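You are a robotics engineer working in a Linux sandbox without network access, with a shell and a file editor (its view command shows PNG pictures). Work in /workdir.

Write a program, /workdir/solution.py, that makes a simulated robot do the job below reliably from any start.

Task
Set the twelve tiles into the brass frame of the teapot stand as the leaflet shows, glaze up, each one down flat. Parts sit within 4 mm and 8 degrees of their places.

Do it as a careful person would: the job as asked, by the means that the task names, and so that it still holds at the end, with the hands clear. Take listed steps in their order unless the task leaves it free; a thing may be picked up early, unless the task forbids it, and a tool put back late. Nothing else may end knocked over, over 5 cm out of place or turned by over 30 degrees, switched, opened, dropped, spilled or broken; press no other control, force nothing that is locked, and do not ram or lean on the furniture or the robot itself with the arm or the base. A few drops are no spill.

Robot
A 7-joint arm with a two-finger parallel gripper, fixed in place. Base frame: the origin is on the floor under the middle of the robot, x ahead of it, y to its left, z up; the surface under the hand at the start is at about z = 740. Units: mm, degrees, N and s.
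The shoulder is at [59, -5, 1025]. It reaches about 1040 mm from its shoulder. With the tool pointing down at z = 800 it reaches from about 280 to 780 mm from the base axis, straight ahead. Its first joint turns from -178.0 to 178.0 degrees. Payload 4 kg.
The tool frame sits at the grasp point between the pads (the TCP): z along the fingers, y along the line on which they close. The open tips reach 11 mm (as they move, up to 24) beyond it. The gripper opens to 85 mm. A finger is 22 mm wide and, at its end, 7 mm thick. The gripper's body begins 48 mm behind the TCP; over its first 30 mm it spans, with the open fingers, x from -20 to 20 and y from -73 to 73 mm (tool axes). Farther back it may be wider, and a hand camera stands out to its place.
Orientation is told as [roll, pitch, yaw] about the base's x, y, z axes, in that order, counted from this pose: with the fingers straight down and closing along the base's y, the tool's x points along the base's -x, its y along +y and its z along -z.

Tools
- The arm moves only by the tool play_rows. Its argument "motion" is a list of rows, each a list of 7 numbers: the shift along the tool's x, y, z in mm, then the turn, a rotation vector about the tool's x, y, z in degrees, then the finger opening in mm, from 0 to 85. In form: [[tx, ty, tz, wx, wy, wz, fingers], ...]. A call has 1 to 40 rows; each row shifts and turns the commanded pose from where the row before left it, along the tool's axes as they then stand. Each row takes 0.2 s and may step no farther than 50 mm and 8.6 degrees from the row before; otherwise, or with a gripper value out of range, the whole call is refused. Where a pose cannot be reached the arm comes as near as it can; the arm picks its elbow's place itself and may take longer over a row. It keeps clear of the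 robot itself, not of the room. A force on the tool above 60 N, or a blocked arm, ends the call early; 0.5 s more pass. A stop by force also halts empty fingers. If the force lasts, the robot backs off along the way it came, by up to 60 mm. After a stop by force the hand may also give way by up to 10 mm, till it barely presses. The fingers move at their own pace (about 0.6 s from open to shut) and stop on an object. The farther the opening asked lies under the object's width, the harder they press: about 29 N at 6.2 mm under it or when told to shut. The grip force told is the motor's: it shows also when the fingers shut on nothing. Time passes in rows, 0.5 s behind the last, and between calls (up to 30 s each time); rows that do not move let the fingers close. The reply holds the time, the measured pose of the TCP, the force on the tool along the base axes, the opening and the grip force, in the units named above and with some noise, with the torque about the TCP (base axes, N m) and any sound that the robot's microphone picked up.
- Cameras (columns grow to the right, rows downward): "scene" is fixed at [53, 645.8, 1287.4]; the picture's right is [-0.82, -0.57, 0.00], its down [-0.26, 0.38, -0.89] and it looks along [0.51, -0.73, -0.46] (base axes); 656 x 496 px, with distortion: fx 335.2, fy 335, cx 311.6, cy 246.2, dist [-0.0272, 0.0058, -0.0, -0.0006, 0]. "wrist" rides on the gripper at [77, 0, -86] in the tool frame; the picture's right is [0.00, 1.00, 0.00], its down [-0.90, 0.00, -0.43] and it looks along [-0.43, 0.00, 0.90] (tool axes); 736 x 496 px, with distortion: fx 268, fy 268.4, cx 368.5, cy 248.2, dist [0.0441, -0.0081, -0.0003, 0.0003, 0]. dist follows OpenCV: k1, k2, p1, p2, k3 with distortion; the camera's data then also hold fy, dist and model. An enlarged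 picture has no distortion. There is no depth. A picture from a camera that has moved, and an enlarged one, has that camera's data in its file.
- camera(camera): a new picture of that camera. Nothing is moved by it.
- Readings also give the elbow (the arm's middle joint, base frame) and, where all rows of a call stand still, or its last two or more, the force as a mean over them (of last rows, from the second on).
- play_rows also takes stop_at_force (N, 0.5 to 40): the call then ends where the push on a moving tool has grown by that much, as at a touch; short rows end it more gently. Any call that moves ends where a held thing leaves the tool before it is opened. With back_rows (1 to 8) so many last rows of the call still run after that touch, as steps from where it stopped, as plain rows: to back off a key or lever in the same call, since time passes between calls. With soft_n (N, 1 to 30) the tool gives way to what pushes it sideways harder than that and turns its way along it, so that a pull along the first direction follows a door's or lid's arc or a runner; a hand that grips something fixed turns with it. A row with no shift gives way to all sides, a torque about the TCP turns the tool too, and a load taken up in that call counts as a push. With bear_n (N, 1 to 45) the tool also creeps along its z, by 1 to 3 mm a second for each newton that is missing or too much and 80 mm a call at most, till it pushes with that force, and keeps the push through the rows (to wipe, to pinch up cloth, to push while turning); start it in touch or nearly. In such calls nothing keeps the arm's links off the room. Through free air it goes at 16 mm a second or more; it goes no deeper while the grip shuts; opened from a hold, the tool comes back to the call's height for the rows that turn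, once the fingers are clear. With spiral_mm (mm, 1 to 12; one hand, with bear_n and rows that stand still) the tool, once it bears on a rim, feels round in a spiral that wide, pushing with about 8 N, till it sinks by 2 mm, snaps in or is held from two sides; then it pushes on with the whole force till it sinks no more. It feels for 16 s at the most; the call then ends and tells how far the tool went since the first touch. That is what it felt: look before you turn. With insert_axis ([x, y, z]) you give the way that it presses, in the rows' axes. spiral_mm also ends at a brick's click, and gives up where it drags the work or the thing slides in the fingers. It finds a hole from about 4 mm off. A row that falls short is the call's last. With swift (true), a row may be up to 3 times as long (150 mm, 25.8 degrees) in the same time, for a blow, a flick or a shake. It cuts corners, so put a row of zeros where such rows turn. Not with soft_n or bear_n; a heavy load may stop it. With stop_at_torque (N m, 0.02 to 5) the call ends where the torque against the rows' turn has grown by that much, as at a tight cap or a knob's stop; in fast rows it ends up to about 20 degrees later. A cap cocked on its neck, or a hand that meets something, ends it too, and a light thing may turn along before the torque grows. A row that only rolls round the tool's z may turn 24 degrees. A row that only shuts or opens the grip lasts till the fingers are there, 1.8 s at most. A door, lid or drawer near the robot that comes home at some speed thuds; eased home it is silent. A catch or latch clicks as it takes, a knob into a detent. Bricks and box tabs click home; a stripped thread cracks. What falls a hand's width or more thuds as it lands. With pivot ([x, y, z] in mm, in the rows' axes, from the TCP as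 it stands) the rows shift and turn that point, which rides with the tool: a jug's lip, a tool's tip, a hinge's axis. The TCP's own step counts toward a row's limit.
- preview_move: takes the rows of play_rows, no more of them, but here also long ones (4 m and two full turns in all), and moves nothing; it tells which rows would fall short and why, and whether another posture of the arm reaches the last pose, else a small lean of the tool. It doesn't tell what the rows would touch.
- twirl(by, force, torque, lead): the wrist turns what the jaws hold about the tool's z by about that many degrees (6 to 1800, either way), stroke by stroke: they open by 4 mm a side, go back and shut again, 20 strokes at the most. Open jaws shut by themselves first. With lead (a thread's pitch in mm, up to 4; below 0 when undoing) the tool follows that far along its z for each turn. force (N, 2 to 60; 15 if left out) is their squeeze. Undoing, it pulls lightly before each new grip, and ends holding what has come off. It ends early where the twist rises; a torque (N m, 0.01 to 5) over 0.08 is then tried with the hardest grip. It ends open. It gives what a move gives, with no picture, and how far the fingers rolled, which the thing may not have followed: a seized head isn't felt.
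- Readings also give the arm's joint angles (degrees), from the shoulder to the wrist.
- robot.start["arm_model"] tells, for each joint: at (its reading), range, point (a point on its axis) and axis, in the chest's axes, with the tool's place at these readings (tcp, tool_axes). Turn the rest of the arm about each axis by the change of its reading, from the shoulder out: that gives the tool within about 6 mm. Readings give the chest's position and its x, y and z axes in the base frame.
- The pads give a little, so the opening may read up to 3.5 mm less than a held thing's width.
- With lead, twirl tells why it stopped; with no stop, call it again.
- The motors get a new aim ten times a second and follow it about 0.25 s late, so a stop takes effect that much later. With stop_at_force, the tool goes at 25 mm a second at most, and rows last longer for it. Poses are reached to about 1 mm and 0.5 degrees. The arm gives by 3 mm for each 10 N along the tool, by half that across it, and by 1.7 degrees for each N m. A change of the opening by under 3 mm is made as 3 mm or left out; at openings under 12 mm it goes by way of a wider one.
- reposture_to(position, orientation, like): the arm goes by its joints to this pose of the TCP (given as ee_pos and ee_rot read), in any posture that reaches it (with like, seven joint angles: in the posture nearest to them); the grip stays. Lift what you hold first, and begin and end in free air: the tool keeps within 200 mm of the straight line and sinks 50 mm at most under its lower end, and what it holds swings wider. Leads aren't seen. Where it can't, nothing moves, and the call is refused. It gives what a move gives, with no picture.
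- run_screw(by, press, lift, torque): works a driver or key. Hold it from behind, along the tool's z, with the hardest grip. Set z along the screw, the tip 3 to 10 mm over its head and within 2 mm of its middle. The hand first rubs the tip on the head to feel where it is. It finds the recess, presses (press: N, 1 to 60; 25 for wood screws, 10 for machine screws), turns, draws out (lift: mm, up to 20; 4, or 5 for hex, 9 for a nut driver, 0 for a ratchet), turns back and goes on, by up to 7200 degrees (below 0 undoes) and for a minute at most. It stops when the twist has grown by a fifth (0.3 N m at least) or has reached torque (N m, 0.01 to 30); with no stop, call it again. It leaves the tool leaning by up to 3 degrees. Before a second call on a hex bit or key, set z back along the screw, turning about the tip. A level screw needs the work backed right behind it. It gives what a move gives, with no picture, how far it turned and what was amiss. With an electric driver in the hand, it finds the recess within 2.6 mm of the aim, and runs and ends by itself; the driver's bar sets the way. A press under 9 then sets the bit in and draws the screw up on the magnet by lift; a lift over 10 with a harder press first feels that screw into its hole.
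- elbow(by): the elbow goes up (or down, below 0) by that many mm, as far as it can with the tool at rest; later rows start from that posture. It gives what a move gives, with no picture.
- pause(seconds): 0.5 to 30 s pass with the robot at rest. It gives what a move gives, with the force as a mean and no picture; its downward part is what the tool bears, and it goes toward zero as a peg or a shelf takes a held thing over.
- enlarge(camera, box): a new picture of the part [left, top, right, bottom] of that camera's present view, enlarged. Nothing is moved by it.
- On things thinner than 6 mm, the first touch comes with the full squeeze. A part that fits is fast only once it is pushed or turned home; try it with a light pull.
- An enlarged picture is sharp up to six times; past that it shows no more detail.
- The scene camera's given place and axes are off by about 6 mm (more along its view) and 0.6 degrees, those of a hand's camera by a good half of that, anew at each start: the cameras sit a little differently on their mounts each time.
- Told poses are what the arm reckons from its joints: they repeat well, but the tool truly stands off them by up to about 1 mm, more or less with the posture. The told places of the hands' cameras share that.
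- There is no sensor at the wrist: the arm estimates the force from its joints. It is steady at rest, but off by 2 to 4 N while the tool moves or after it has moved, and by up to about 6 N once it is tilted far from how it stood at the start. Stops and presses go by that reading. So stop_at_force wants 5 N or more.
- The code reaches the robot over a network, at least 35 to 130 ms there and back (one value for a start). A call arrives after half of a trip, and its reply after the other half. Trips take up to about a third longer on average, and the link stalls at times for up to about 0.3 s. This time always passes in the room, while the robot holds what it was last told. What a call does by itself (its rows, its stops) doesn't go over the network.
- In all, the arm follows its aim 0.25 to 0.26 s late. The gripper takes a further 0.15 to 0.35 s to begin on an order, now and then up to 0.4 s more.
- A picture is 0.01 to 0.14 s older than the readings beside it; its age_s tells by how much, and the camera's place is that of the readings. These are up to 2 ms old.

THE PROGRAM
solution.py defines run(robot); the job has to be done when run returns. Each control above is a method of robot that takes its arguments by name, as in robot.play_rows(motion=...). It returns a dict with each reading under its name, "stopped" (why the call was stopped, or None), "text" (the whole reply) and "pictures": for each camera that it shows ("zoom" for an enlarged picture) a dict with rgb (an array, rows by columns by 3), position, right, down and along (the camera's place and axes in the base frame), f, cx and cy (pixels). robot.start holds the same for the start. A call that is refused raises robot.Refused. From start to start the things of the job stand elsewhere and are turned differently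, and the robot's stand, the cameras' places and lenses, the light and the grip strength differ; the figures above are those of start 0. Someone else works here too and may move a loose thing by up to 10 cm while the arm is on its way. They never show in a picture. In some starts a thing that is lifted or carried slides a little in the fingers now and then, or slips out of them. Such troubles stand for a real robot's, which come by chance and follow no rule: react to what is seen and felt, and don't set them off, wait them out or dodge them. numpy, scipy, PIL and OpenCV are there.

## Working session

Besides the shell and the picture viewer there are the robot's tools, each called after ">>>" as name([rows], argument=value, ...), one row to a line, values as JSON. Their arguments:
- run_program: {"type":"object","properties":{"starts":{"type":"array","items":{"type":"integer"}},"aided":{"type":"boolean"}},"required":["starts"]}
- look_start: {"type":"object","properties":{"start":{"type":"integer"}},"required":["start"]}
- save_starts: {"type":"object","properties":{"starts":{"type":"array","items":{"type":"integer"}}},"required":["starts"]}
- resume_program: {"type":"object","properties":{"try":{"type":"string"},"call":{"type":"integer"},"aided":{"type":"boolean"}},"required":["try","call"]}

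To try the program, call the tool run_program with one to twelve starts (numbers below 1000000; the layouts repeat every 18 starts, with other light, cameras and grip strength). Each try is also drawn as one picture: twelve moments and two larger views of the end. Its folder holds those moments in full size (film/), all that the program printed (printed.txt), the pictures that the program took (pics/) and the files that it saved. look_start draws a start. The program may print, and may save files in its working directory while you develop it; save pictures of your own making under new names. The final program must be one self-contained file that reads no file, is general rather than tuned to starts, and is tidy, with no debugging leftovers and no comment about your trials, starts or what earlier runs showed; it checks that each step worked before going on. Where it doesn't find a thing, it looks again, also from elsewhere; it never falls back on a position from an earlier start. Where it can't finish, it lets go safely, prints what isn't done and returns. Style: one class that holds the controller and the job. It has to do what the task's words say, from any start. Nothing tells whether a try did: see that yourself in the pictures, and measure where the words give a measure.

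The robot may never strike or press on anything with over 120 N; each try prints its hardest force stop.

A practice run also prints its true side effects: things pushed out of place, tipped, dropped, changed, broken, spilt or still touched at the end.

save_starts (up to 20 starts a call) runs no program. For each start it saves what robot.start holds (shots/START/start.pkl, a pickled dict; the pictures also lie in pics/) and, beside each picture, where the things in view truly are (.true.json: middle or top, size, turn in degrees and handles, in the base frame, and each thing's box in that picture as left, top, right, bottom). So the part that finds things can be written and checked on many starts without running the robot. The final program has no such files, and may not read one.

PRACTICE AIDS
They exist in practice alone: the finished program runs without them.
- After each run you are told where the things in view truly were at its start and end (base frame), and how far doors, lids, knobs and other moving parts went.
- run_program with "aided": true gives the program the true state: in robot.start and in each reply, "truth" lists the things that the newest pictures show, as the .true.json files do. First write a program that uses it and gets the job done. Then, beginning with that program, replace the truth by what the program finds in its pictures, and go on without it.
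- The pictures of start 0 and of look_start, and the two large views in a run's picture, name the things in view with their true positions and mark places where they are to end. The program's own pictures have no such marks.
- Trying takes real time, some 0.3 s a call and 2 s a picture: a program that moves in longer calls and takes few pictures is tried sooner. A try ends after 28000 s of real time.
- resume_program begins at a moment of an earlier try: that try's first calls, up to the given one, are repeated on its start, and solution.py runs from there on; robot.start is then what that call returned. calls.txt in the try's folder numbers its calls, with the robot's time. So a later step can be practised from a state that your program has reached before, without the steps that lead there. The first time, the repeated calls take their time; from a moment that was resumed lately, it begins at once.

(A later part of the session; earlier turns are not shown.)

```bash
cd /workdir && dev/build.sh final && awk 'length>120' solution.py; grep -n "^class\|open(\|pickle\|import " solution.py; cat src/a_geometry.py src/b_vision.py
```

```text
1518 solution.py
10:import functools
11:import itertools
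12:from collections import Counter
13:from contextlib import suppress
14:from types import SimpleNamespace as Record
16:import cv2
17:import numpy as np
18:from numpy.linalg import inv, norm
19:from scipy import fft, ndimage, optimize
20:from scipy.spatial.transform import Rotation
767:class TileSetter:
"""Sets the twelve tiles into the brass frame of the teapot stand.

The robot surveys the table and calibrates its hand camera on the frame. Then it sets
the corners, the edges and the stars, and checks the frame after each tile. Whenever a
check fails, it puts down what it holds and surveys again.

All things are modelled as prisms and found by fitting their edges to enlarged
pictures of the hand camera. Poses are 4 x 4 matrices; units are mm and degrees.
"""
import functools
import itertools
from collections import Counter
from contextlib import suppress
from types import SimpleNamespace as Record

import cv2
import numpy as np
from numpy.linalg import inv, norm
from scipy import fft, ndimage, optimize
from scipy.spatial.transform import Rotation


# ---------------------------------------------------------------- geometry

UP = np.array([0.0, 0.0, 1.0])


def pose(x=0.0, y=0.0, z=0.0, yaw=0.0, pitch=0.0, roll=0.0):
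    matrix = np.eye(4)
    matrix[:3, :3] = Rotation.from_euler("xyz", [roll, pitch, yaw], degrees=True).as_matrix()
    matrix[:3, 3] = x, y, z
    return matrix


def pose_of(step):
    """The pose of a shift and a rotation vector; also takes a stack of them."""
    step = np.array(step, float)
    matrix = np.tile(np.eye(4), step.shape[:-1] + (1, 1))
    matrix[..., :3, :3] = Rotation.from_rotvec(step[..., 3:], degrees=True).as_matrix()
    matrix[..., :3, 3] = step[..., :3]
    return matrix


def step_of(matrix):
    return np.r_[matrix[:3, 3], Rotation.from_matrix(matrix[:3, :3]).as_rotvec(degrees=True)]


def raised(place, by):
    return pose(z=by) @ place


def shifted(place, steps):
    """A pose after shifts and turns about its own origin, both along the base axes."""
    origin = pose(*place[:3, 3])
    return origin @ pose_of(steps) @ inv(origin) @ place


def apply(matrix, points):
    return points @ np.swapaxes(matrix[..., :3, :3], -1, -2) + matrix[..., None, :3, 3]


def unit(vector):
    return vector / norm(vector)


def wrap(angle):
    return (angle + 180) % 360 - 180


def yaw_of(matrix):
    return np.degrees(np.arctan2(matrix[1, 0], matrix[0, 0]))


def tilt_of(matrix):
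    return np.degrees(np.arccos(np.clip(matrix[2, 2], -1, 1)))


def apart(a, b):
    """The distance between two poses as seen from above."""
    return norm(a[:2, 3] - b[:2, 3])


def repeat(points, times):
    """The plane points, repeated round the origin."""
    return np.vstack([np.array(points, float) @ pose(yaw=360 * k / times)[:2, :2].T
                      for k in range(times)])


def on_top(points):
    """Plane points as points in space, at a height of zero."""
    return np.pad(np.array(points, float), [(0, 0)] * (np.ndim(points) - 1) + [(0, 1)])


def box(left, right, near, far):
    return np.array([[left, near], [right, near], [right, far], [left, far]], float)


def shrunk(outline, by):
    side = np.roll(outline, -1, 0) - outline
    inward = side[:, ::-1] * [-1, 1] / norm(side, axis=1, keepdims=True)
    before = np.roll(inward, 1, 0)
    return outline + by * (inward + before) / (1 + (inward * before).sum(1, keepdims=True))


def prism(outline, low, high, place=np.eye(4)):
    return Record(outline=np.array(outline, float), low=low, high=high, place=place)


def outline_distance(outline, points):
    """How far points lie outside an outline, as seen from above (below 0: inside)."""
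    side = np.roll(outline, -1, 0) - outline
    dx, dy = points[..., :1] - outline[:, 0], points[..., 1:2] - outline[:, 1]
    along = np.clip((dx * side[:, 0] + dy * side[:, 1]) / (side ** 2).sum(1), 0, 1)
    distance = np.hypot(dx - along * side[:, 0], dy - along * side[:, 1]).min(-1)
    crossed = ((dy < 0) != (dy < side[:, 1])) & ((dx * side[:, 1] < dy * side[:, 0]) == (side[:, 1] > 0))
    return np.where(crossed.sum(-1) % 2 == 1, -distance, distance)


def prism_distance(solid, points):
    """How far points, given in the prism's axes, lie outside it (below 0: inside)."""
    flat = outline_distance(solid.outline, points)
    height = np.maximum(solid.low - points[..., 2], points[..., 2] - solid.high)
    return np.where(np.minimum(flat, height) > 0, np.hypot(flat, height), np.maximum(flat, height))


def hidden(points, eye, things):
    """Which of the points the things hide from the eye."""
    result = np.zeros(len(points), bool)
    points = points + 0.5 * (eye - points) / norm(eye - points, axis=1, keepdims=True)
    for thing in things:
        for solid in thing.shape.solids:
            inward = inv(thing.pose @ solid.place)
            start = apply(inward, points)
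            ray = apply(inward, eye[None]) - start + 1e-9
            low, high = np.r_[solid.outline.min(0), solid.low], np.r_[solid.outline.max(0), solid.high]
            ends = np.sort([(low - start) / ray, (high - start) / ray], axis=0)
            first, last = np.maximum(ends[0].max(1), 0), np.minimum(ends[1].min(1), 1)
            test = np.flatnonzero((last > first) & ~result)
            steps = np.linspace(first[test], last[test], 12)[1:-1, :, None]
            result[test] = (prism_distance(solid, start[test] + steps * ray[test]) < 0).any(0)
    return result


# ------------------------------------------------------------------ shapes

def lines(segments, pitch, weight=1.0, inset=0.0):
    """Samples of straight edges, in rows of point, direction, outward normal and weight."""
    rows = []
    for start, end in np.array(segments, float):
        length = norm(end - start)
        direction = (end - start) / length
        outward = np.cross(direction, [0, 0, 1]) * bool(inset)
        count = max(1, round(length / pitch))
        for share in (np.arange(count) + 1) / (count + 1):
            rows.append(np.r_[start + share * (end - start) - inset * outward, direction, outward, weight])
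    return np.array(rows)


def ring(outline, z, pitch, weight=1.0, inset=0.0):
    points = np.c_[outline, np.full(len(outline), z)]
    return lines(list(zip(points, np.roll(points, -1, 0))), pitch, weight, inset)


def shape(solids, edges=(), turn=360, grain=1.0):
    """turn: the angle after which it looks the same; grain: the resolution to seek it at."""
    edges = np.vstack(edges) if len(edges) else np.zeros((0, 10))
    radius = max(norm(apply(s.place, np.c_[s.outline, np.full(len(s.outline), z)])[:, :2], axis=1).max()
                 for s in solids for z in (s.low, s.high))
    return Record(solids=solids, edges=edges, turn=turn, grain=grain, radius=radius)


def tile_shape(outline, bevel, sides, middle, plain, turn=360, decor=()):
    """A tile, with its origin on the glazed top; middle and plain (without decor) are points of that top.

    sides: the directions that point up when it stands on a side.
    """
    base = shrunk(outline, 0.65)
    ridges = [[[*point, -1], [*point, -GLAZE + 1]] for point in outline]
    edges = [ring(outline, 0, 2, inset=bevel), ring(outline, -GLAZE, 3, 0.3), lines(ridges, 4, 0.3), *decor,
             ring(base, -TILE, 3, 0), lines(ridges, 1, 0)]
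    tile = shape([prism(base, -TILE, -GLAZE), prism(outline, -GLAZE, 0)], edges, turn)
    tile.plain, tile.corners, tile.middle = map(on_top, (plain, outline, [middle]))
    tile.sides, tile.body = sides, np.r_[tile.corners, tile.corners - TILE * UP]
    return tile


def frame_shape():
    """The frame, with its origin on the cross, level with the tops of seated tiles."""
    cross = repeat([[21.62, -8.38], [30, 0], [21.62, 8.38], [8.38, 8.38]], 4)
    solids = [prism(box(-75, 63, -75, -63), -TILE, -RIM, pose(yaw=yaw)) for yaw in (0, 90, 180, 270)]
    solids += [prism(box(-75, 75, -75, 75), -FRAME, -TILE), prism(cross, -TILE, 0)]
    edges = [ring(cross, 0, 3, inset=0.4), ring(repeat([[74.7, 74.7]], 4), -RIM, 5),
             ring(repeat([[64, 64]], 4), -RIM, 5)]
    return shape(solids, edges, turn=90, grain=2.0)


def tray_shape():
    """A tray, with its origin on a level with its rim."""
    solids = [prism(box(-115, 115, -125, 125), -TRAY, -TRAY_DEPTH)]
    for yaw in (0, 180):
        solids += [prism(side, -TRAY_DEPTH, 0, pose(yaw=yaw))
                   for side in (box(109, 115, -125, 125), box(-115, 115, 119, 125))]
    return shape(solids, [ring(box(-115, 115, -125, 125), 0, 10, inset=1.7)], turn=180, grain=3.0)


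def leaflet_shape():
    """The leaflet on its easel, with its origin on the table; x is the reader's right."""
    board = pose(y=-96.5, roll=60)
    print_lines = [[[-210, 0], [210, 0]], [[-210, 305], [210, 305]], [[-210, 135], [210, 135]]]
    print_lines += [[[u, 0], [u, top]] for u, top in ((-210, 305), (210, 305), (-69, 260), (69, 260))]
    segments = apply(board, on_top(print_lines))
    easel = prism([[-96, 0], [97, 0], [60, 265]], -210, 210, pose(yaw=90, roll=90))
    return shape([easel], [lines(segments, 15)], grain=4.0)


def hand_shape(opening):
    """What of the gripper hides things from the camera, in the tool's axes."""
    half, tip = opening / 2, finger_reach(opening)
    finger = [[half - 0.5, tip + 0.5], [half + 8, tip + 0.5], [half + 19, tip - 14],
              [half + 21, tip - 38], [half - 0.5, tip - 38]]
    link = [[half - 1, tip - 36], [half + 36, tip - 36], [80, -90], [0, -90]]
    solids = [prism(outline, -width, width, pose(yaw=yaw, roll=90))
              for outline, width in ((finger, 11.5), (link, 20)) for yaw in (90, -90)]
    return shape([*solids, prism(box(-22, 22, -45, 45), -110, -45)])


def finger_reach(opening):
    """How far the finger tips stand beyond the TCP."""
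    return 24 - 57.15 + np.sqrt(57.15 ** 2 - ((opening - 12) / 2) ** 2)


TILE, GLAZE = 15.0, 10.5            # a tile's height, and how far the glaze runs down its sides
FRAME, RIM = 24.0, 6.5              # the frame's height, and how far its rim lies under the cross
TRAY, TRAY_DEPTH = 11.0, 7.0

CORNER = np.array([[0, 0], [28.6, 0], [20.92, 7.68], [7.68, 7.68], [7.68, 20.92], [0, 28.6]]) - 14.3
EDGE = np.array([[-29.3, 0], [29.3, 0], [21.62, 7.68], [8.38, 7.68], [8.38, 20.92], [0, 29.3],
                 [-8.38, 20.92], [-8.38, 7.68], [-21.62, 7.68]]) - [0, 14.65]
STAR = repeat([[30, 0], [21.21, 8.79]], 8)
PETALS = repeat([[5.4, 0], [8.5, -2.5], [13.8, 0], [8.5, 2.5],
                 [16.4, 0], [20, -2.1], [25.1, 0], [20, 2.1]], 8).reshape(-1, 4, 2)
SHAPES = {
    "corner": tile_shape(CORNER, 0.26, (0, 90, 225), [-8, -8],
                         [[-10, -10], [-3, -10], [4, -10], [-10, -3], [-10, 4]]),
    "edge": tile_shape(EDGE, 0.17, (90, 225, 315), [0, -6],
                       [[-18, -11], [-9, -11], [9, -11], [18, -11], [0, -3], [0, 6]]),
    "star": tile_shape(STAR, -0.08, np.arange(22.5, 360, 45), [0, 0],
                       repeat([[16.6, 6.9]], 8), 45, [ring(petal, 0, 5, 0.3, -0.5) for petal in PETALS]),
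    "frame": frame_shape(),
    "tray": tray_shape(),
    "leaflet": leaflet_shape(),
}

# The leaflet's steps in their order. Its reader looks along the frame's y axis. The border tiles
# go a little towards the rim, which leaves more room for the stars.
STEPS = [
    [Record(kind="corner", colour="black", seat=pose(yaw=yaw) @ pose(-47.6, -47.6)) for yaw in (0, 90, 180, 270)],
    [Record(kind="edge", colour="teal", seat=pose(yaw=yaw) @ pose(0, -47.25)) for yaw in (0, 90, 180, 270)],
    [Record(kind="star", colour=colour, seat=pose(31.3 * x, 31.3 * y))
     for colour, x, y in (("red", -1, 1), ("yellow", 1, 1), ("white", 1, -1), ("blue", -1, -1))],
]
SLOTS = [slot for step in STEPS for slot in step]
HEIGHT_ERROR = {"corner": 3.2, "edge": 2.2, "star": 1.5}        # how well one picture tells a height
HUES = {"red": -10, "yellow": -80, "blue": 110, "teal": 187}
CLAY = ("red", "yellow")            # what a tile's bare underside passes for


def new_thing(kind, place):
    return Record(kind=kind, shape=SHAPES[kind], pose=place, score=0.0,
                  colour=None, slot=None, nudges=0, pressed=False, parked=False)


def turned_like(place, model):
    """The frame's pose, turned by quarters to face as the model does."""
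    return place @ pose(yaw=90 * round(wrap(yaw_of(model) - yaw_of(place)) / 90))


def toppled(tile):
    """Whether a tile stands on a side or lies glaze down."""
    return tilt_of(tile.pose) > 50


def stands(tile):
    return 50 < tilt_of(tile.pose) < 130


def upward(tile):
    """The side of a standing tile that points up."""
    return max(tile.shape.sides, key=lambda side: (tile.pose @ pose(yaw=side))[2, 0])


def body(tile):
    return apply(tile.pose, tile.shape.body)


def spacing(tile, other):
    """How far the middles of two tiles are apart as seen from above, however they lie."""
    return norm((body(tile) - body(other).mean(0)).mean(0)[:2])


def summit(outline, direction):
    """The corner of a shape that lies farthest in a direction."""
    return outline.corners[np.argmax(outline.corners @ pose(yaw=direction)[:3, 0])]


def tipped(outline, side, angle):
    """The pose of a tile that is tipped up from where it lay flat, so that this side rises."""
    hinge = pose(*summit(outline, side + 180) - TILE * UP, side)
    place = hinge @ pose(pitch=-angle) @ inv(hinge)
    return raised(place, -TILE - apply(place, outline.body)[:, 2].min())


def seats(slot):
    """All poses in the frame in which a tile fills the slot."""
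    return [slot.seat @ pose(yaw=yaw) for yaw in range(0, 360, SHAPES[slot.kind].turn)]


def fills(tile, slot, frame):
    """Whether a tile lies well within the 4 mm and 8 degrees that its slot allows."""
    off = inv(frame.pose @ slot.seat) @ tile.pose
    turn = tile.shape.turn
    return tile.colour == slot.colour and norm(off[:2, 3]) < 3.2 and abs((yaw_of(off) + turn / 2) % turn - turn / 2) < 6


def misfit(tile, target):
    """How far the worst corner of a tile lies from where it would lie at the target pose."""
    corners = tile.shape.corners
    return norm(apply(tile.pose, corners) - apply(target, corners), axis=1).max()


# ------------------------------------------------------------------ vision

def make_view(picture, mount_error, opening):
    """A picture with its camera's corrected pose and the gripper that stands in it."""
    told = np.eye(4)
    axes = np.c_[picture["right"], picture["down"], picture["along"]]
    told[:3, :3], told[:3, 3] = Rotation.from_matrix(axes).as_matrix(), picture["position"]
    hand = Record(shape=hand_shape(opening), pose=told @ inv(CAMERA))
    return Record(image=np.sqrt(np.asarray(picture["rgb"], np.float32)), f=picture["f"],
                  centre=complex(picture["cx"], picture["cy"]), camera=told @ mount_error, hand=hand)


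def project(view, points):
    """The pixels of base frame points, as complex numbers column + row * j."""
    seen = apply(inv(view.camera), points)
    return view.centre + view.f * (seen[..., 0] + 1j * seen[..., 1]) / np.maximum(seen[..., 2], 1)


def in_picture(view, pixels, margin=3):
    rows, columns = view.image.shape[:2]
    return ((pixels.real > margin) & (pixels.real < columns - 1 - margin)
            & (pixels.imag > margin) & (pixels.imag < rows - 1 - margin))


def visible(view, points, things):
    return in_picture(view, project(view, points)) & ~hidden(points, view.camera[:3, 3], [view.hand, *things])


def pixels_per_mm(view, point):
    return view.f / max(apply(inv(view.camera), point[None])[0, 2], 30)


def sample(image, pixels):
    """The image's values at a two-dimensional array of pixels."""
    return cv2.remap(image, pixels.real.astype(np.float32), pixels.imag.astype(np.float32),
                     cv2.INTER_LINEAR, borderMode=cv2.BORDER_REPLICATE)


def edge_field(image, blur):
    """For each pixel the doubled angle of the edge there, as a vector up to 1 long."""
    image = cv2.GaussianBlur(image, (0, 0), blur)
    dx, dy = cv2.Scharr(image, -1, 1, 0, scale=1 / 32), cv2.Scharr(image, -1, 0, 1, scale=1 / 32)
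    xx, yy, xy = (dx * dx).sum(2), (dy * dy).sum(2), (dx * dy).sum(2)
    floor = 12 * np.median(xx + yy) + 0.004 / blur ** 2
    return np.dstack([xx - yy, 2 * xy]) / (xx + yy + floor)[..., None].astype(np.float32)


def candidates(view, kind, centre, half, level, least):
    """Poses at which the outline of a kind matches the view, rectified on a level plane."""
    outline = SHAPES[kind]
    grain = outline.grain
    x, y = (c + np.arange(-int(h / grain), int(h / grain) + 1) * grain for c, h in zip(centre, half))
    pixels = project(view, np.dstack([*np.meshgrid(x, y), np.full((len(y), len(x)), level)]))
    blur = max(0.7, 0.3 * grain * pixels_per_mm(view, np.r_[centre, level]))
    field = sample(cv2.GaussianBlur(edge_field(view.image, blur), (0, 0), blur), pixels)
    across, along = np.gradient(pixels)
    across, along = across / abs(across), along / abs(along)
    field = (field[..., 0] + 1j * field[..., 1]) * np.conj(along) ** 2 * in_picture(view, pixels)
    field = np.conj(field) if (across / along).imag.mean() < 0 else field
    size = [fft.next_fast_len(n + int(outline.radius / grain)) for n in field.shape]
    spectrum = fft.fft2(field.astype(np.complex64), size)
    edges = outline.edges[(outline.edges[:, 9] == 1) | (outline.edges[:, 2] == 0)]
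    yaws = np.linspace(0, outline.turn, int(outline.turn * outline.radius / grain / 100) + 1, endpoint=False)
    scores = []
    for yaw in yaws:
        spin = np.exp(1j * np.radians(yaw))
        at = np.round((edges[:, 0] + 1j * edges[:, 1]) * spin / grain)
        template = np.zeros(size, np.complex64)
        np.add.at(template, (at.imag.astype(int), at.real.astype(int)),
                  -((edges[:, 3] + 1j * edges[:, 4]) * spin) ** 2 / len(edges))
        scores.append(fft.ifft2(spectrum * np.conj(fft.fft2(template))).real[:len(y), :len(x)])
    best, which = np.max(scores, 0), np.argmax(scores, 0)
    peaks = np.argwhere((best == ndimage.maximum_filter(best, 7)) & (best > least))
    peaks = sorted(map(tuple, peaks), key=lambda peak: -best[peak])
    return [(best[i, j], pose(x[j], y[i], level, yaws[which[i, j]])) for i, j in peaks]
```

```bash
cd /workdir && cat src/e_arm.py; python3 -m pyflakes solution.py 2>&1 | head
```

```text
# ------------------------------------------------------------ arm and hand

SHOULDER = np.array([60.0, 0, 0])   # as seen from the chest
UPPER_ARM, FOREARM, HAND = 420.8, 314.3, 309.5
REACH = 712.0                       # from the shoulder to the wrist, with the elbow still bent
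DOWN = pose(roll=180)
CAMERA = pose(77, 0, -86, pitch=-25.55) @ pose(yaw=90)
OPEN, SHUT = 85.0, 0.0
RELEASE = 7.0                       # how much the fingers open to let a tile go
TIPPING = 40.0                      # how far they are open to push a standing tile over
PUSH = 14.0                         # how far a tile is pushed that leaves no room for the fingers
HOVER = TILE + 8                    # how high over its seat a tile is carried
HAND_SPHERES = np.array([[0, -45, -48, 28], [0, 45, -48, 28], [0, 0, -90, 45], [0, 0, -140, 55],
                         [77, -35, -98, 32], [77, 0, -98, 32], [77, 35, -98, 32],
                         [0, 0, -195, 60], [0, 0, -250, 60], [0, 0, -HAND, 65]])
UNDERSIDE = pose(z=-TILE, roll=180)


def new_grip(at, width, holds, depths, cost=0, landing=np.eye(4)):
    """A way to hold a tile.

    at: where on the tile, and which way the pads lie; width: how wide the tile is there;
    holds: a "limb" (from that point on, clear of the other limbs), a single "tip" each, or two "tips" each;
    depths: how far down the pads may reach; landing: how it puts the tile down, as seen from lying flat.
    """
    return Record(at=at, width=width, holds=holds, depths=depths, cost=cost, landing=landing)


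GRIPS = {
    "corner": [new_grip(pose(yaw=45), 40.4, "tip", (5.5, 8.5, 11.5)),
               new_grip(pose(-4.6, -10.46, yaw=0), 7.68, "limb", (5.5, 8.5, 11.5), 30),
               new_grip(pose(-10.46, -4.6, yaw=90), 7.68, "limb", (5.5, 8.5, 11.5), 30)],
    "edge": [new_grip(pose(0, -5.0, yaw=90), 16.76, "limb", (5.5, 10.5)),
             new_grip(pose(10.0, -10.81, yaw=0), 7.68, "limb", (5.5, 10.5), 25),
             new_grip(pose(-10.0, -10.81, yaw=180), 7.68, "limb", (5.5, 10.5), 25)],
    "star": [new_grip(pose(yaw=22.5 + yaw), 55.0, "tips", (6.0,)) for yaw in (0, 45, 90, 135)],
}


def tool_pose(x, y, z, head, lean=0.0):
    """head: the bearing of the camera's side; lean: how far the fingers tip towards that side."""
    return pose(x, y, z, head, -lean) @ DOWN


def grips_for(tile):
    """The grips on a tile as it lies.

    One that stands is held by its faces. One that lies glaze down is stood up, or else only moved.
    """
    if stands(tile):
        side = upward(tile)
        at = pose(*summit(tile.shape, side) - TILE / 2 * UP, side + 90, roll=90)
        return [new_grip(at, TILE, "tip", (5.5, 8.5, 11.5), landing=tipped(tile.shape, side, 90))]
    if toppled(tile):
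        return [new_grip(grip.at @ UNDERSIDE, grip.width, grip.holds, (12.5,), cost, tipped(tile.shape, side, angle))
                for grip in GRIPS[tile.kind] if (side := round(yaw_of(grip.at))) in tile.shape.sides
                for angle, cost in ((105, 0), (180, 150))]
    return GRIPS[tile.kind]


def turned_over(tile):
    """A tile that lies glaze down with the outline of this one."""
    axis = GRIPS[tile.kind][0].at
    return new_thing(tile.kind, tile.pose @ axis @ UNDERSIDE @ inv(axis))


def tipping(tile, flat, tool):
    """Tool poses in which a pad pushes a standing tile over, to lie at the flat pose."""
    side = upward(tile)
    spot = summit(tile.shape, side) - 4.5 * pose(yaw=side)[:3, 0]
    glaze = (flat @ tipped(tile.shape, side, 90))[:3, 2]
    pad = apply(tool, np.array([[0, np.sign(glaze @ tool[:3, 1]) * TIPPING / 2, finger_reach(TIPPING)]]))
    return [pose(*(apply(flat @ tipped(tile.shape, side, angle), spot[None]) - pad)[0]) @ tool
            for angle in range(90, 19, -7)]


def grip_pose(grip, flipped, lean, depth):
    """The tool's pose on a tile, with the pads' ends that deep under its top where they hold it."""
    tips = tool_pose(0, 0, -depth, 0, lean)
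    if grip.holds == "tip":             # leaning pads reach deepest near their lower corner
        tips = tips @ pose(x=np.clip(lean / 4, -7, 7))
    elif grip.holds == "limb":
        slant = np.radians(abs(lean))
        rear = -11 * np.cos(slant) - depth * np.tan(slant)
        front = min(11 * np.cos(slant), depth / max(np.tan(slant), 1e-6) - 11 * np.cos(slant))
        low, high = (rear, front) if lean >= 0 else (-front, -rear)
        tips = pose(-high if flipped else -low, 0, 11 * np.sin(slant)) @ tips
    return grip.at @ pose(yaw=180 * flipped) @ tips @ pose(z=-finger_reach(grip.width))


def finger_points(opening):
    """Points on the ends of both fingers, in the tool's axes."""
    grid = itertools.product(np.linspace(-11, 11, 7), ((0, 0), (3.5, 0), (7, 0), (0, 8), (8, 8), (18, 15)), (-1, 1))
    return np.array([[x, side * (opening / 2 + out), finger_reach(opening) - up] for x, (out, up), side in grid])


def solids_near(points, distance, things):
    """The solids of the things near some points, each with the points in its own axes."""
    for thing in things:
        if norm(points[:, :2] - thing.pose[:2, 3], axis=1).min() < thing.shape.radius + distance:
            for solid in thing.shape.solids:
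                yield solid, apply(inv(thing.pose @ solid.place), points)


def gap(points, radii, things):
    """The least room between some spheres and the things."""
    return min(((prism_distance(solid, local) - radii).min()
                for solid, local in solids_near(points, np.max(radii) + 30, things)), default=np.inf)


def rise_to_clear(points, margin, things):
    """How far the points have to rise to keep a margin from level things."""
    return max((np.max(solid.high + margin - local[outline_distance(solid.outline, local) < margin, 2], initial=0)
                for solid, local in solids_near(points, margin, things)), default=0)
python3.13: No module named pyflakes
```

```bash
cd /workdir && cp solution.py /tmp/final_b.py && md5sum solution.py && tail -5 solution.py
```

```text
858959827a97f4c568cf98ec3dca4626  solution.py
        print(f"Not set: {', '.join(empty)}." if empty else "All twelve tiles are set.")


def run(robot):
    TileSetter(robot).run()
```

>>> run_program(starts=[132,133,134,135,136,137,138,139,140])

```text
start 132: the program ran to its end; ended at 727 s after 415 calls; force stops 0; side effects: none; picture: runs/029_start132/film.png
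truly, at the start (base frame, mm): brass tile frame middle [637.0, 119.0, 752.0], turned 180.0 degrees; black corner tile middle [835.0, -250.0, 747.0], turned 43.0 degrees; teal edge tile middle [663.0, -185.0, 751.0], turned 79.0 degrees; blue star tile middle [584.0, -188.0, 751.0], turned 83.0 degrees; black corner tile middle [730.0, 305.0, 751.0], turned 87.0 degrees; teal edge tile middle [663.0, 305.0, 751.0], turned 78.0 degrees; white star tile middle [584.0, 302.0, 751.0], turned 80.0 degrees; black corner tile middle [727.0, -81.0, 751.0], turned 97.0 degrees; teal edge tile middle [663.0, -85.0, 751.0], turned 98.0 degrees; yellow star tile middle [584.0, -82.0, 751.0], turned 102.0 degrees; black corner tile middle [709.0, 387.0, 751.0], turned -19.0 degrees; teal edge tile middle [663.0, 407.0, 751.0], turned 91.0 degrees; red star tile middle [584.0, 408.0, 751.0], turned 82.0 degrees; grey tile tray middle [650.0, -135.0, 745.0], turned 90.0 degrees
truly, at the end (base frame, mm): brass tile frame middle [637.0, 119.0, 752.0], turned 180.0 degrees; black corner tile middle [589.0, 167.0, 756.0], turned -91.0 degrees; teal edge tile middle [635.0, 164.0, 756.0], turned 177.0 degrees; blue star tile middle [625.0, -7.0, 755.0], turned 114.0 degrees; black corner tile middle [684.0, 122.0, 756.0], turned 79.0 degrees; teal edge tile middle [637.0, 72.0, 756.0], turned 0.0 degrees; white star tile middle [584.0, 302.0, 751.0], turned 80.0 degrees; black corner tile middle [675.0, 167.0, 757.0], turned 179.0 degrees; teal edge tile middle [680.0, 146.0, 756.0], turned 79.0 degrees; yellow star tile middle [605.0, 149.0, 756.0], turned 135.0 degrees; black corner tile middle [591.0, 72.0, 756.0], turned 0.0 degrees; teal edge tile middle [590.0, 118.0,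 756.0], turned -91.0 degrees; red star tile middle [584.0, 408.0, 751.0], turned 82.0 degrees; tile leaflet middle [385.0, 134.0, 873.0], turned 96.0 degrees; brown tile tray middle [650.0, 355.0, 745.0], turned 90.0 degrees; grey tile tray middle [650.0, -135.0, 745.0], turned 90.0 degrees
Looking again: the tile does not go into its seat.
Looking again: a tile is not seen in the frame.
Looking again: the tile does not go into its seat.
Looking again: no corner tile can be taken.
Not set: black corner, black corner, teal edge, teal edge, red star, white star, blue star.

start 133: the program ran to its end; ended at 468 s after 306 calls; force stops 0; side effects: none; picture: runs/029_start133/film.png
truly, at the start (base frame, mm): brass tile frame middle [670.0, 184.0, 752.0], turned 82.0 degrees; black corner tile middle [730.0, -184.0, 751.0], turned 32.0 degrees; teal edge tile middle [660.0, -143.0, 751.0], turned 78.0 degrees; blue star tile middle [582.0, -144.0, 751.0], turned 82.0 degrees; black corner tile middle [730.0, 355.0, 751.0], turned 87.0 degrees; teal edge tile middle [663.0, 355.0, 751.0], turned 78.0 degrees; white star tile middle [584.0, 352.0, 751.0], turned 80.0 degrees; black corner tile middle [727.0, -40.0, 751.0], turned 96.0 degrees; teal edge tile middle [662.0, -42.0, 751.0], turned 97.0 degrees; yellow star tile middle [584.0, -38.0, 751.0], turned 101.0 degrees; black corner tile middle [795.0, 547.0, 747.0], turned -160.0 degrees; teal edge tile middle [663.0, 457.0, 751.0], turned 91.0 degrees; red star tile middle [584.0, 458.0, 751.0], turned 82.0 degrees; tile leaflet middle [390.0, 97.0, 873.0], turned 91.0 degrees; grey tile tray middle [649.0, -93.0, 745.0], turned 89.0 degrees
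truly, at the end (base frame, mm): brass tile frame middle [670.0, 184.0, 752.0], turned 82.0 degrees; black corner tile middle [617.0, 145.0, 756.0], turned -8.0 degrees; teal edge tile middle [677.0, 231.0, 756.0], turned 171.0 degrees; blue star tile middle [698.0, 148.0, 756.0], turned 127.0 degrees; black corner tile middle [711.0, 131.0, 756.0], turned 81.0 degrees; teal edge tile middle [664.0, 138.0, 756.0], turned -8.0 degrees; white star tile middle [705.0, 210.0, 756.0], turned 84.0 degrees; black corner tile middle [725.0, 225.0, 756.0], turned 172.0 degrees; teal edge tile middle [718.0, 177.0, 756.0], turned 82.0 degrees; yellow star tile middle [645.0, 220.0, 756.0], turned 126.0 degrees; black corner tile middle [630.0, 239.0, 756.0], turned -99.0 degrees; teal edge tile middle [623.0, 191.0, 756.0], turned -99.0 degrees; red star tile middle [636.0, 159.0, 756.0], turned 37.0 degrees; tile leaflet middle [390.0, 97.0, 873.0], turned 91.0 degrees; brown tile tray middle [650.0, 405.0, 745.0], turned 90.0 degrees; grey tile tray middle [649.0, -93.0, 745.0], turned 89.0 degrees
All twelve tiles are set.

start 134: the program ran to its end; ended at 483 s after 284 calls; force stops 0; side effects: none; picture: runs/029_start134/film.png
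truly, at the start (base frame, mm): brass tile frame middle [619.0, -21.0, 752.0], turned -87.0 degrees; black corner tile middle [519.0, 341.0, 751.0], turned -85.0 degrees; teal edge tile middle [594.0, 299.0, 751.0], turned -99.0 degrees; blue star tile middle [673.0, 306.0, 751.0], turned -95.0 degrees; black corner tile middle [520.0, -206.0, 751.0], turned -93.0 degrees; teal edge tile middle [587.0, -205.0, 751.0], turned -102.0 degrees; white star tile middle [666.0, -202.0, 751.0], turned -100.0 degrees; black corner tile middle [534.0, 193.0, 751.0], turned -80.0 degrees; teal edge tile middle [598.0, 199.0, 751.0], turned -79.0 degrees; yellow star tile middle [677.0, 200.0, 751.0], turned -76.0 degrees; black corner tile middle [448.0, -356.0, 747.0], turned 96.0 degrees; teal edge tile middle [587.0, -308.0, 751.0], turned -89.0 degrees; red star tile middle [666.0, -308.0, 751.0], turned -98.0 degrees; grey tile tray middle [609.0, 250.0, 745.0], turned -88.0 degrees
truly, at the end (base frame, mm): brass tile frame middle [619.0, -21.0, 752.0], turned -87.0 degrees; black corner tile middle [665.0, 30.0, 756.0], turned -178.0 degrees; teal edge tile middle [571.0, -23.0, 756.0], turned -88.0 degrees; blue star tile middle [587.0, 8.0, 756.0], turned -132.0 degrees; black corner tile middle [570.0, 24.0, 756.0], turned -88.0 degrees; teal edge tile middle [667.0, -18.0, 756.0], turned 93.0 degrees; white star tile middle [587.0, -53.0, 756.0], turned -87.0 degrees; black corner tile middle [573.0, -70.0, 756.0], turned 2.0 degrees; teal edge tile middle [620.0, -69.0, 756.0], turned 3.0 degrees; yellow star tile middle [651.0, -52.0, 756.0], turned -133.0 degrees; black corner tile middle [669.0, -66.0, 756.0], turned 93.0 degrees; teal edge tile middle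 [617.0, 27.0, 756.0], turned -177.0 degrees; red star tile middle [648.0, 12.0, 756.0], turned -86.0 degrees; brown tile tray middle [600.0, -255.0, 745.0], turned -90.0 degrees; tile leaflet middle [871.0, -4.0, 873.0], turned -86.0 degrees; grey tile tray middle [609.0, 250.0, 745.0], turned -88.0 degrees
All twelve tiles are set.

start 135: the program ran to its end; ended at 560 s after 343 calls; force stops 0; side effects: none; picture: runs/029_start135/film.png
truly, at the start (base frame, mm): brass tile frame middle [629.0, 83.0, 752.0], turned 96.0 degrees; black corner tile middle [797.0, -210.0, 747.0], turned -94.0 degrees; teal edge tile middle [663.0, -235.0, 751.0], turned 79.0 degrees; blue star tile middle [584.0, -238.0, 751.0], turned 83.0 degrees; black corner tile middle [730.0, 255.0, 751.0], turned 87.0 degrees; teal edge tile middle [663.0, 255.0, 751.0], turned 78.0 degrees; white star tile middle [584.0, 252.0, 751.0], turned 80.0 degrees; black corner tile middle [727.0, -131.0, 751.0], turned 97.0 degrees; teal edge tile middle [663.0, -135.0, 751.0], turned 98.0 degrees; yellow star tile middle [584.0, -132.0, 751.0], turned 102.0 degrees; black corner tile middle [779.0, 451.0, 747.0], turned 8.0 degrees; teal edge tile middle [663.0, 357.0, 751.0], turned 91.0 degrees; red star tile middle [584.0, 358.0, 751.0], turned 82.0 degrees; tile leaflet middle [372.0, 57.0, 873.0], turned 91.0 degrees; brown tile tray middle [650.0, 305.0, 745.0], turned 90.0 degrees
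truly, at the end (base frame, mm): brass tile frame middle [629.0, 83.0, 752.0], turned 96.0 degrees; black corner tile middle [587.0, 32.0, 756.0], turned 7.0 degrees; teal edge tile middle [624.0, 131.0, 756.0], turned -174.0 degrees; blue star tile middle [664.0, 55.0, 756.0], turned 92.0 degrees; black corner tile middle [682.0, 40.0, 756.0], turned 96.0 degrees; teal edge tile middle [633.0, 36.0, 756.0], turned 6.0 degrees; white star tile middle [656.0, 118.0, 756.0], turned 96.0 degrees; black corner tile middle [673.0, 136.0, 756.0], turned -174.0 degrees; teal edge tile middle [677.0, 88.0, 756.0], turned 96.0 degrees; yellow star tile middle [594.0, 111.0, 756.0], turned 142.0 degrees; black corner tile middle [577.0, 126.0, 756.0], turned -84.0 degrees; teal edge tile middle [581.0, 78.0, 756.0], turned -84.0 degrees; red star tile middle [601.0, 49.0, 756.0], turned 50.0 degrees; tile leaflet middle [372.0, 57.0, 873.0], turned 91.0 degrees; brown tile tray middle [650.0, 305.0, 745.0], turned 90.0 degrees; grey tile tray middle [650.0, -185.0, 745.0], turned 90.0 degrees
Looking again: the red star is not where it was.
All twelve tiles are set.

start 136: the program ran to its end; ended at 466 s after 296 calls; force stops 0; side effects: none; picture: runs/029_start136/film.png
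truly, at the start (base frame, mm): brass tile frame middle [624.0, 163.0, 752.0], turned 111.0 degrees; black corner tile middle [728.0, -245.0, 747.0], turned 127.0 degrees; teal edge tile middle [663.0, -135.0, 751.0], turned 79.0 degrees; blue star tile middle [584.0, -138.0, 751.0], turned 83.0 degrees; black corner tile middle [723.0, 356.0, 751.0], turned 88.0 degrees; teal edge tile middle [657.0, 354.0, 751.0], turned 79.0 degrees; white star tile middle [578.0, 349.0, 751.0], turned 82.0 degrees; black corner tile middle [727.0, -31.0, 751.0], turned 97.0 degrees; teal edge tile middle [663.0, -35.0, 751.0], turned 98.0 degrees; yellow star tile middle [584.0, -32.0, 751.0], turned 102.0 degrees; black corner tile middle [810.0, 539.0, 747.0], turned 173.0 degrees; teal edge tile middle [654.0, 457.0, 751.0], turned 92.0 degrees; red star tile middle [576.0, 455.0, 751.0], turned 83.0 degrees; tile leaflet middle [385.0, 181.0, 873.0], turned 91.0 degrees; grey tile tray middle [650.0, -85.0, 745.0], turned 90.0 degrees
truly, at the end (base frame, mm): brass tile frame middle [624.0, 163.0, 752.0], turned 111.0 degrees; black corner tile middle [652.0, 225.0, 756.0], turned -159.0 degrees; teal edge tile middle [641.0, 118.0, 756.0], turned 21.0 degrees; blue star tile middle [666.0, 146.0, 756.0], turned 111.0 degrees; black corner tile middle [598.0, 102.0, 756.0], turned 22.0 degrees; teal edge tile middle [608.0, 208.0, 756.0], turned -157.0 degrees; white star tile middle [642.0, 204.0, 756.0], turned 66.0 degrees; black corner tile middle [685.0, 136.0, 756.0], turned 111.0 degrees; teal edge tile middle [668.0, 180.0, 756.0], turned 111.0 degrees; yellow star tile middle [583.0, 181.0, 756.0], turned 110.0 degrees; black corner tile middle [563.0, 191.0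, 756.0], turned -68.0 degrees; teal edge tile middle [580.0, 146.0, 756.0], turned -69.0 degrees; red star tile middle [608.0, 123.0, 756.0], turned 22.0 degrees; tile leaflet middle [385.0, 181.0, 873.0], turned 91.0 degrees; grey tile tray middle [650.0, -85.0, 745.0], turned 90.0 degrees; brown tile tray middle [643.0, 404.0, 745.0], turned 91.0 degrees
All twelve tiles are set.

start 137: the program ran to its end; ended at 482 s after 313 calls; force stops 0; side effects: none; picture: runs/029_start137/film.png
truly, at the start (base frame, mm): brass tile frame middle [626.0, 52.0, 752.0], turned 163.0 degrees; black corner tile middle [853.0, -293.0, 747.0], turned 86.0 degrees; teal edge tile middle [657.0, -242.0, 751.0], turned 82.0 degrees; blue star tile middle [578.0, -249.0, 751.0], turned 86.0 degrees; black corner tile middle [738.0, 255.0, 751.0], turned 93.0 degrees; teal edge tile middle [672.0, 248.0, 751.0], turned 84.0 degrees; white star tile middle [594.0, 236.0, 751.0], turned 86.0 degrees; black corner tile middle [715.0, -135.0, 751.0], turned 100.0 degrees; teal edge tile middle [651.0, -141.0, 751.0], turned 101.0 degrees; yellow star tile middle [572.0, -143.0, 751.0], turned 105.0 degrees; black corner tile middle [764.0, 439.0, 747.0], turned -172.0 degrees; teal edge tile middle [661.0, 350.0, 751.0], turned 97.0 degrees; red star tile middle [583.0, 342.0, 751.0], turned 88.0 degrees; tile leaflet middle [372.0, 40.0, 873.0], turned 90.0 degrees; brown tile tray middle [654.0, 296.0, 745.0], turned 96.0 degrees
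truly, at the end (base frame, mm): brass tile frame middle [626.0, 52.0, 752.0], turned 163.0 degrees; black corner tile middle [593.0, 113.0, 756.0], turned -107.0 degrees; teal edge tile middle [640.0, 98.0, 756.0], turned 163.0 degrees; blue star tile middle [645.0, 13.0, 756.0], turned 118.0 degrees; black corner tile middle [566.0, 20.0, 756.0], turned -18.0 degrees; teal edge tile middle [612.0, 7.0, 756.0], turned -17.0 degrees; white star tile middle [665.0, 73.0, 756.0], turned 72.0 degrees; black corner tile middle [686.0, 84.0, 756.0], turned 163.0 degrees; teal edge tile middle [671.0, 38.0, 756.0], turned 73.0 degrees; yellow star tile middle [607.0, 92.0, 756.0], turned 118.0 degrees; black corner tile middle [657.0, -8.0, 756.0], turned 73.0 degrees; teal edge tile middle [581.0, 67.0, 756.0], turned -107.0 degrees; red star tile middle [586.0, 32.0, 756.0], turned 71.0 degrees; tile leaflet middle [372.0, 40.0, 873.0], turned 90.0 degrees; grey tile tray middle [641.0, -193.0, 745.0], turned 93.0 degrees; brown tile tray middle [654.0, 296.0, 745.0], turned 96.0 degrees
All twelve tiles are set.

start 138: the program ran to its end; ended at 713 s after 382 calls; force stops 0; side effects: none; picture: runs/029_start138/film.png
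truly, at the start (base frame, mm): brass tile frame middle [606.0, 109.0, 752.0], turned 164.0 degrees; black corner tile middle [732.0, -230.0, 751.0], turned 133.0 degrees; teal edge tile middle [661.0, -199.0, 751.0], turned 82.0 degrees; blue star tile middle [582.0, -206.0, 751.0], turned 85.0 degrees; black corner tile middle [720.0, 303.0, 751.0], turned 90.0 degrees; teal edge tile middle [653.0, 299.0, 751.0], turned 81.0 degrees; white star tile middle [575.0, 291.0, 751.0], turned 84.0 degrees; black corner tile middle [720.0, -93.0, 751.0], turned 100.0 degrees; teal edge tile middle [656.0, -99.0, 751.0], turned 101.0 degrees; yellow star tile middle [577.0, -100.0, 751.0], turned 104.0 degrees; black corner tile middle [732.0, 438.0, 751.0], turned 174.0 degrees; teal edge tile middle [647.0, 401.0, 751.0], turned 94.0 degrees; red star tile middle [569.0, 397.0, 751.0], turned 85.0 degrees; grey tile tray middle [646.0, -150.0, 745.0], turned 93.0 degrees; tile leaflet middle [378.0, 121.0, 873.0], turned 92.0 degrees
truly, at the end (base frame, mm): brass tile frame middle [606.0, 109.0, 752.0], turned 164.0 degrees; black corner tile middle [639.0, 50.0, 756.0], turned 74.0 degrees; teal edge tile middle [619.0, 155.0, 756.0], turned 164.0 degrees; blue star tile middle [629.0, 70.0, 756.0], turned 120.0 degrees; black corner tile middle [548.0, 76.0, 756.0], turned -14.0 degrees; teal edge tile middle [593.0, 63.0, 756.0], turned -16.0 degrees; white star tile middle [644.0, 131.0, 756.0], turned 75.0 degrees; black corner tile middle [665.0, 142.0, 756.0], turned 164.0 degrees; teal edge tile middle [652.0, 96.0, 756.0], turned 74.0 degrees; yellow star tile middle [585.0, 148.0, 756.0], turned 32.0 degrees; black corner tile middle [574.0, 168.0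, 756.0], turned -105.0 degrees; teal edge tile middle [562.0, 114.0, 756.0], turned -103.0 degrees; red star tile middle [576.0, 296.0, 751.0], turned 138.0 degrees; tile leaflet middle [378.0, 121.0, 873.0], turned 92.0 degrees; brown tile tray middle [637.0, 348.0, 745.0], turned 93.0 degrees; grey tile tray middle [646.0, -150.0, 745.0], turned 93.0 degrees
Looking again: the tile slipped out of the fingers.
Looking again: the tile slipped out of the fingers.
Looking again: no edge tile can be taken.
Looking again: no edge tile can be taken.
Looking again: no edge tile can be taken.
Looking again: no edge tile can be taken.
Not set: teal edge, red star.

start 139: the program ran to its end; ended at 564 s after 344 calls; force stops 0; side effects: none; picture: runs/029_start139/film.png
truly, at the start (base frame, mm): brass tile frame middle [689.0, 174.0, 752.0], turned 91.0 degrees; black corner tile middle [752.0, -119.0, 751.0], turned -146.0 degrees; teal edge tile middle [663.0, -135.0, 751.0], turned 79.0 degrees; blue star tile middle [584.0, -138.0, 751.0], turned 83.0 degrees; black corner tile middle [728.0, 352.0, 751.0], turned 91.0 degrees; teal edge tile middle [662.0, 347.0, 751.0], turned 82.0 degrees; white star tile middle [583.0, 339.0, 751.0], turned 84.0 degrees; black corner tile middle [727.0, -31.0, 751.0], turned 97.0 degrees; teal edge tile middle [663.0, -35.0, 751.0], turned 98.0 degrees; yellow star tile middle [584.0, -32.0, 751.0], turned 102.0 degrees; black corner tile middle [744.0, 498.0, 751.0], turned -178.0 degrees; teal edge tile middle [655.0, 450.0, 751.0], turned 95.0 degrees; red star tile middle [576.0, 445.0, 751.0], turned 86.0 degrees; grey tile tray middle [650.0, -85.0, 745.0], turned 90.0 degrees; tile leaflet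 middle [375.0, 142.0, 873.0], turned 88.0 degrees
truly, at the end (base frame, mm): brass tile frame middle [689.0, 174.0, 752.0], turned 91.0 degrees; black corner tile middle [643.0, 127.0, 756.0], turned 1.0 degrees; teal edge tile middle [688.0, 222.0, 756.0], turned -179.0 degrees; blue star tile middle [720.0, 144.0, 756.0], turned 136.0 degrees; black corner tile middle [737.0, 127.0, 756.0], turned 88.0 degrees; teal edge tile middle [690.0, 127.0, 756.0], turned 1.0 degrees; white star tile middle [719.0, 205.0, 756.0], turned 91.0 degrees; black corner tile middle [737.0, 223.0, 756.0], turned -179.0 degrees; teal edge tile middle [737.0, 175.0, 756.0], turned 91.0 degrees; yellow star tile middle [657.0, 204.0, 756.0], turned 136.0 degrees; black corner tile middle [640.0, 220.0, 756.0], turned -90.0 degrees; teal edge tile middle [641.0, 173.0, 756.0], turned -89.0 degrees; red star tile middle [659.0, 143.0, 756.0], turned 90.0 degrees; brown tile tray middle [646.0, 396.0, 745.0], turned 94.0 degrees; grey tile tray middle [650.0, -85.0, 745.0], turned 90.0 degrees; tile leaflet middle [375.0, 142.0, 873.0], turned 88.0 degrees
Looking again: the teal edge is not where it was.
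All twelve tiles are set.

start 140: the program ran to its end; ended at 501 s after 311 calls; force stops 0; side effects: none; picture: runs/029_start140/film.png
truly, at the start (base frame, mm): brass tile frame middle [623.0, 104.0, 752.0], turned 75.0 degrees; black corner tile middle [831.0, -154.0, 747.0], turned -144.0 degrees; teal edge tile middle [650.0, -205.0, 751.0], turned 74.0 degrees; blue star tile middle [571.0, -201.0, 751.0], turned 77.0 degrees; black corner tile middle [730.0, 305.0, 751.0], turned 87.0 degrees; teal edge tile middle [663.0, 305.0, 751.0], turned 78.0 degrees; white star tile middle [584.0, 302.0, 751.0], turned 80.0 degrees; black corner tile middle [723.0, -108.0, 751.0], turned 92.0 degrees; teal edge tile middle [659.0, -105.0, 751.0], turned 93.0 degrees; yellow star tile middle [581.0, -96.0, 751.0], turned 96.0 degrees; black corner tile middle [803.0, 374.0, 747.0], turned -3.0 degrees; teal edge tile middle [663.0, 407.0, 751.0], turned 91.0 degrees; red star tile middle [584.0, 408.0, 751.0], turned 82.0 degrees; tile leaflet middle [378.0, 72.0, 873.0], turned 88.0 degrees; brown tile tray middle [650.0, 355.0, 745.0], turned 90.0 degrees
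truly, at the end (base frame, mm): brass tile frame middle [623.0, 104.0, 752.0], turned 75.0 degrees; black corner tile middle [589.0, 162.0, 756.0], turned -104.0 degrees; teal edge tile middle [636.0, 150.0, 756.0], turned 165.0 degrees; blue star tile middle [647.0, 65.0, 756.0], turned 117.0 degrees; black corner tile middle [657.0, 46.0, 756.0], turned 72.0 degrees; teal edge tile middle [612.0, 58.0, 756.0], turned -15.0 degrees; white star tile middle [661.0, 127.0, 756.0], turned 74.0 degrees; black corner tile middle [682.0, 137.0, 756.0], turned 165.0 degrees; teal edge tile middle [670.0, 91.0, 756.0], turned 75.0 degrees; yellow star tile middle [602.0, 142.0, 756.0], turned 120.0 degrees; black corner tile middle [566.0, 70.0, 756.0], turned -15.0 degrees; teal edge tile middle [578.0, 116.0, 756.0], turned -105.0 degrees; red star tile middle [584.0, 83.0, 756.0], turned 30.0 degrees; tile leaflet middle [378.0, 72.0, 873.0], turned 88.0 degrees; grey tile tray middle [642.0, -154.0, 745.0], turned 85.0 degrees; brown tile tray middle [650.0, 355.0, 745.0], turned 90.0 degrees
All twelve tiles are set.
```

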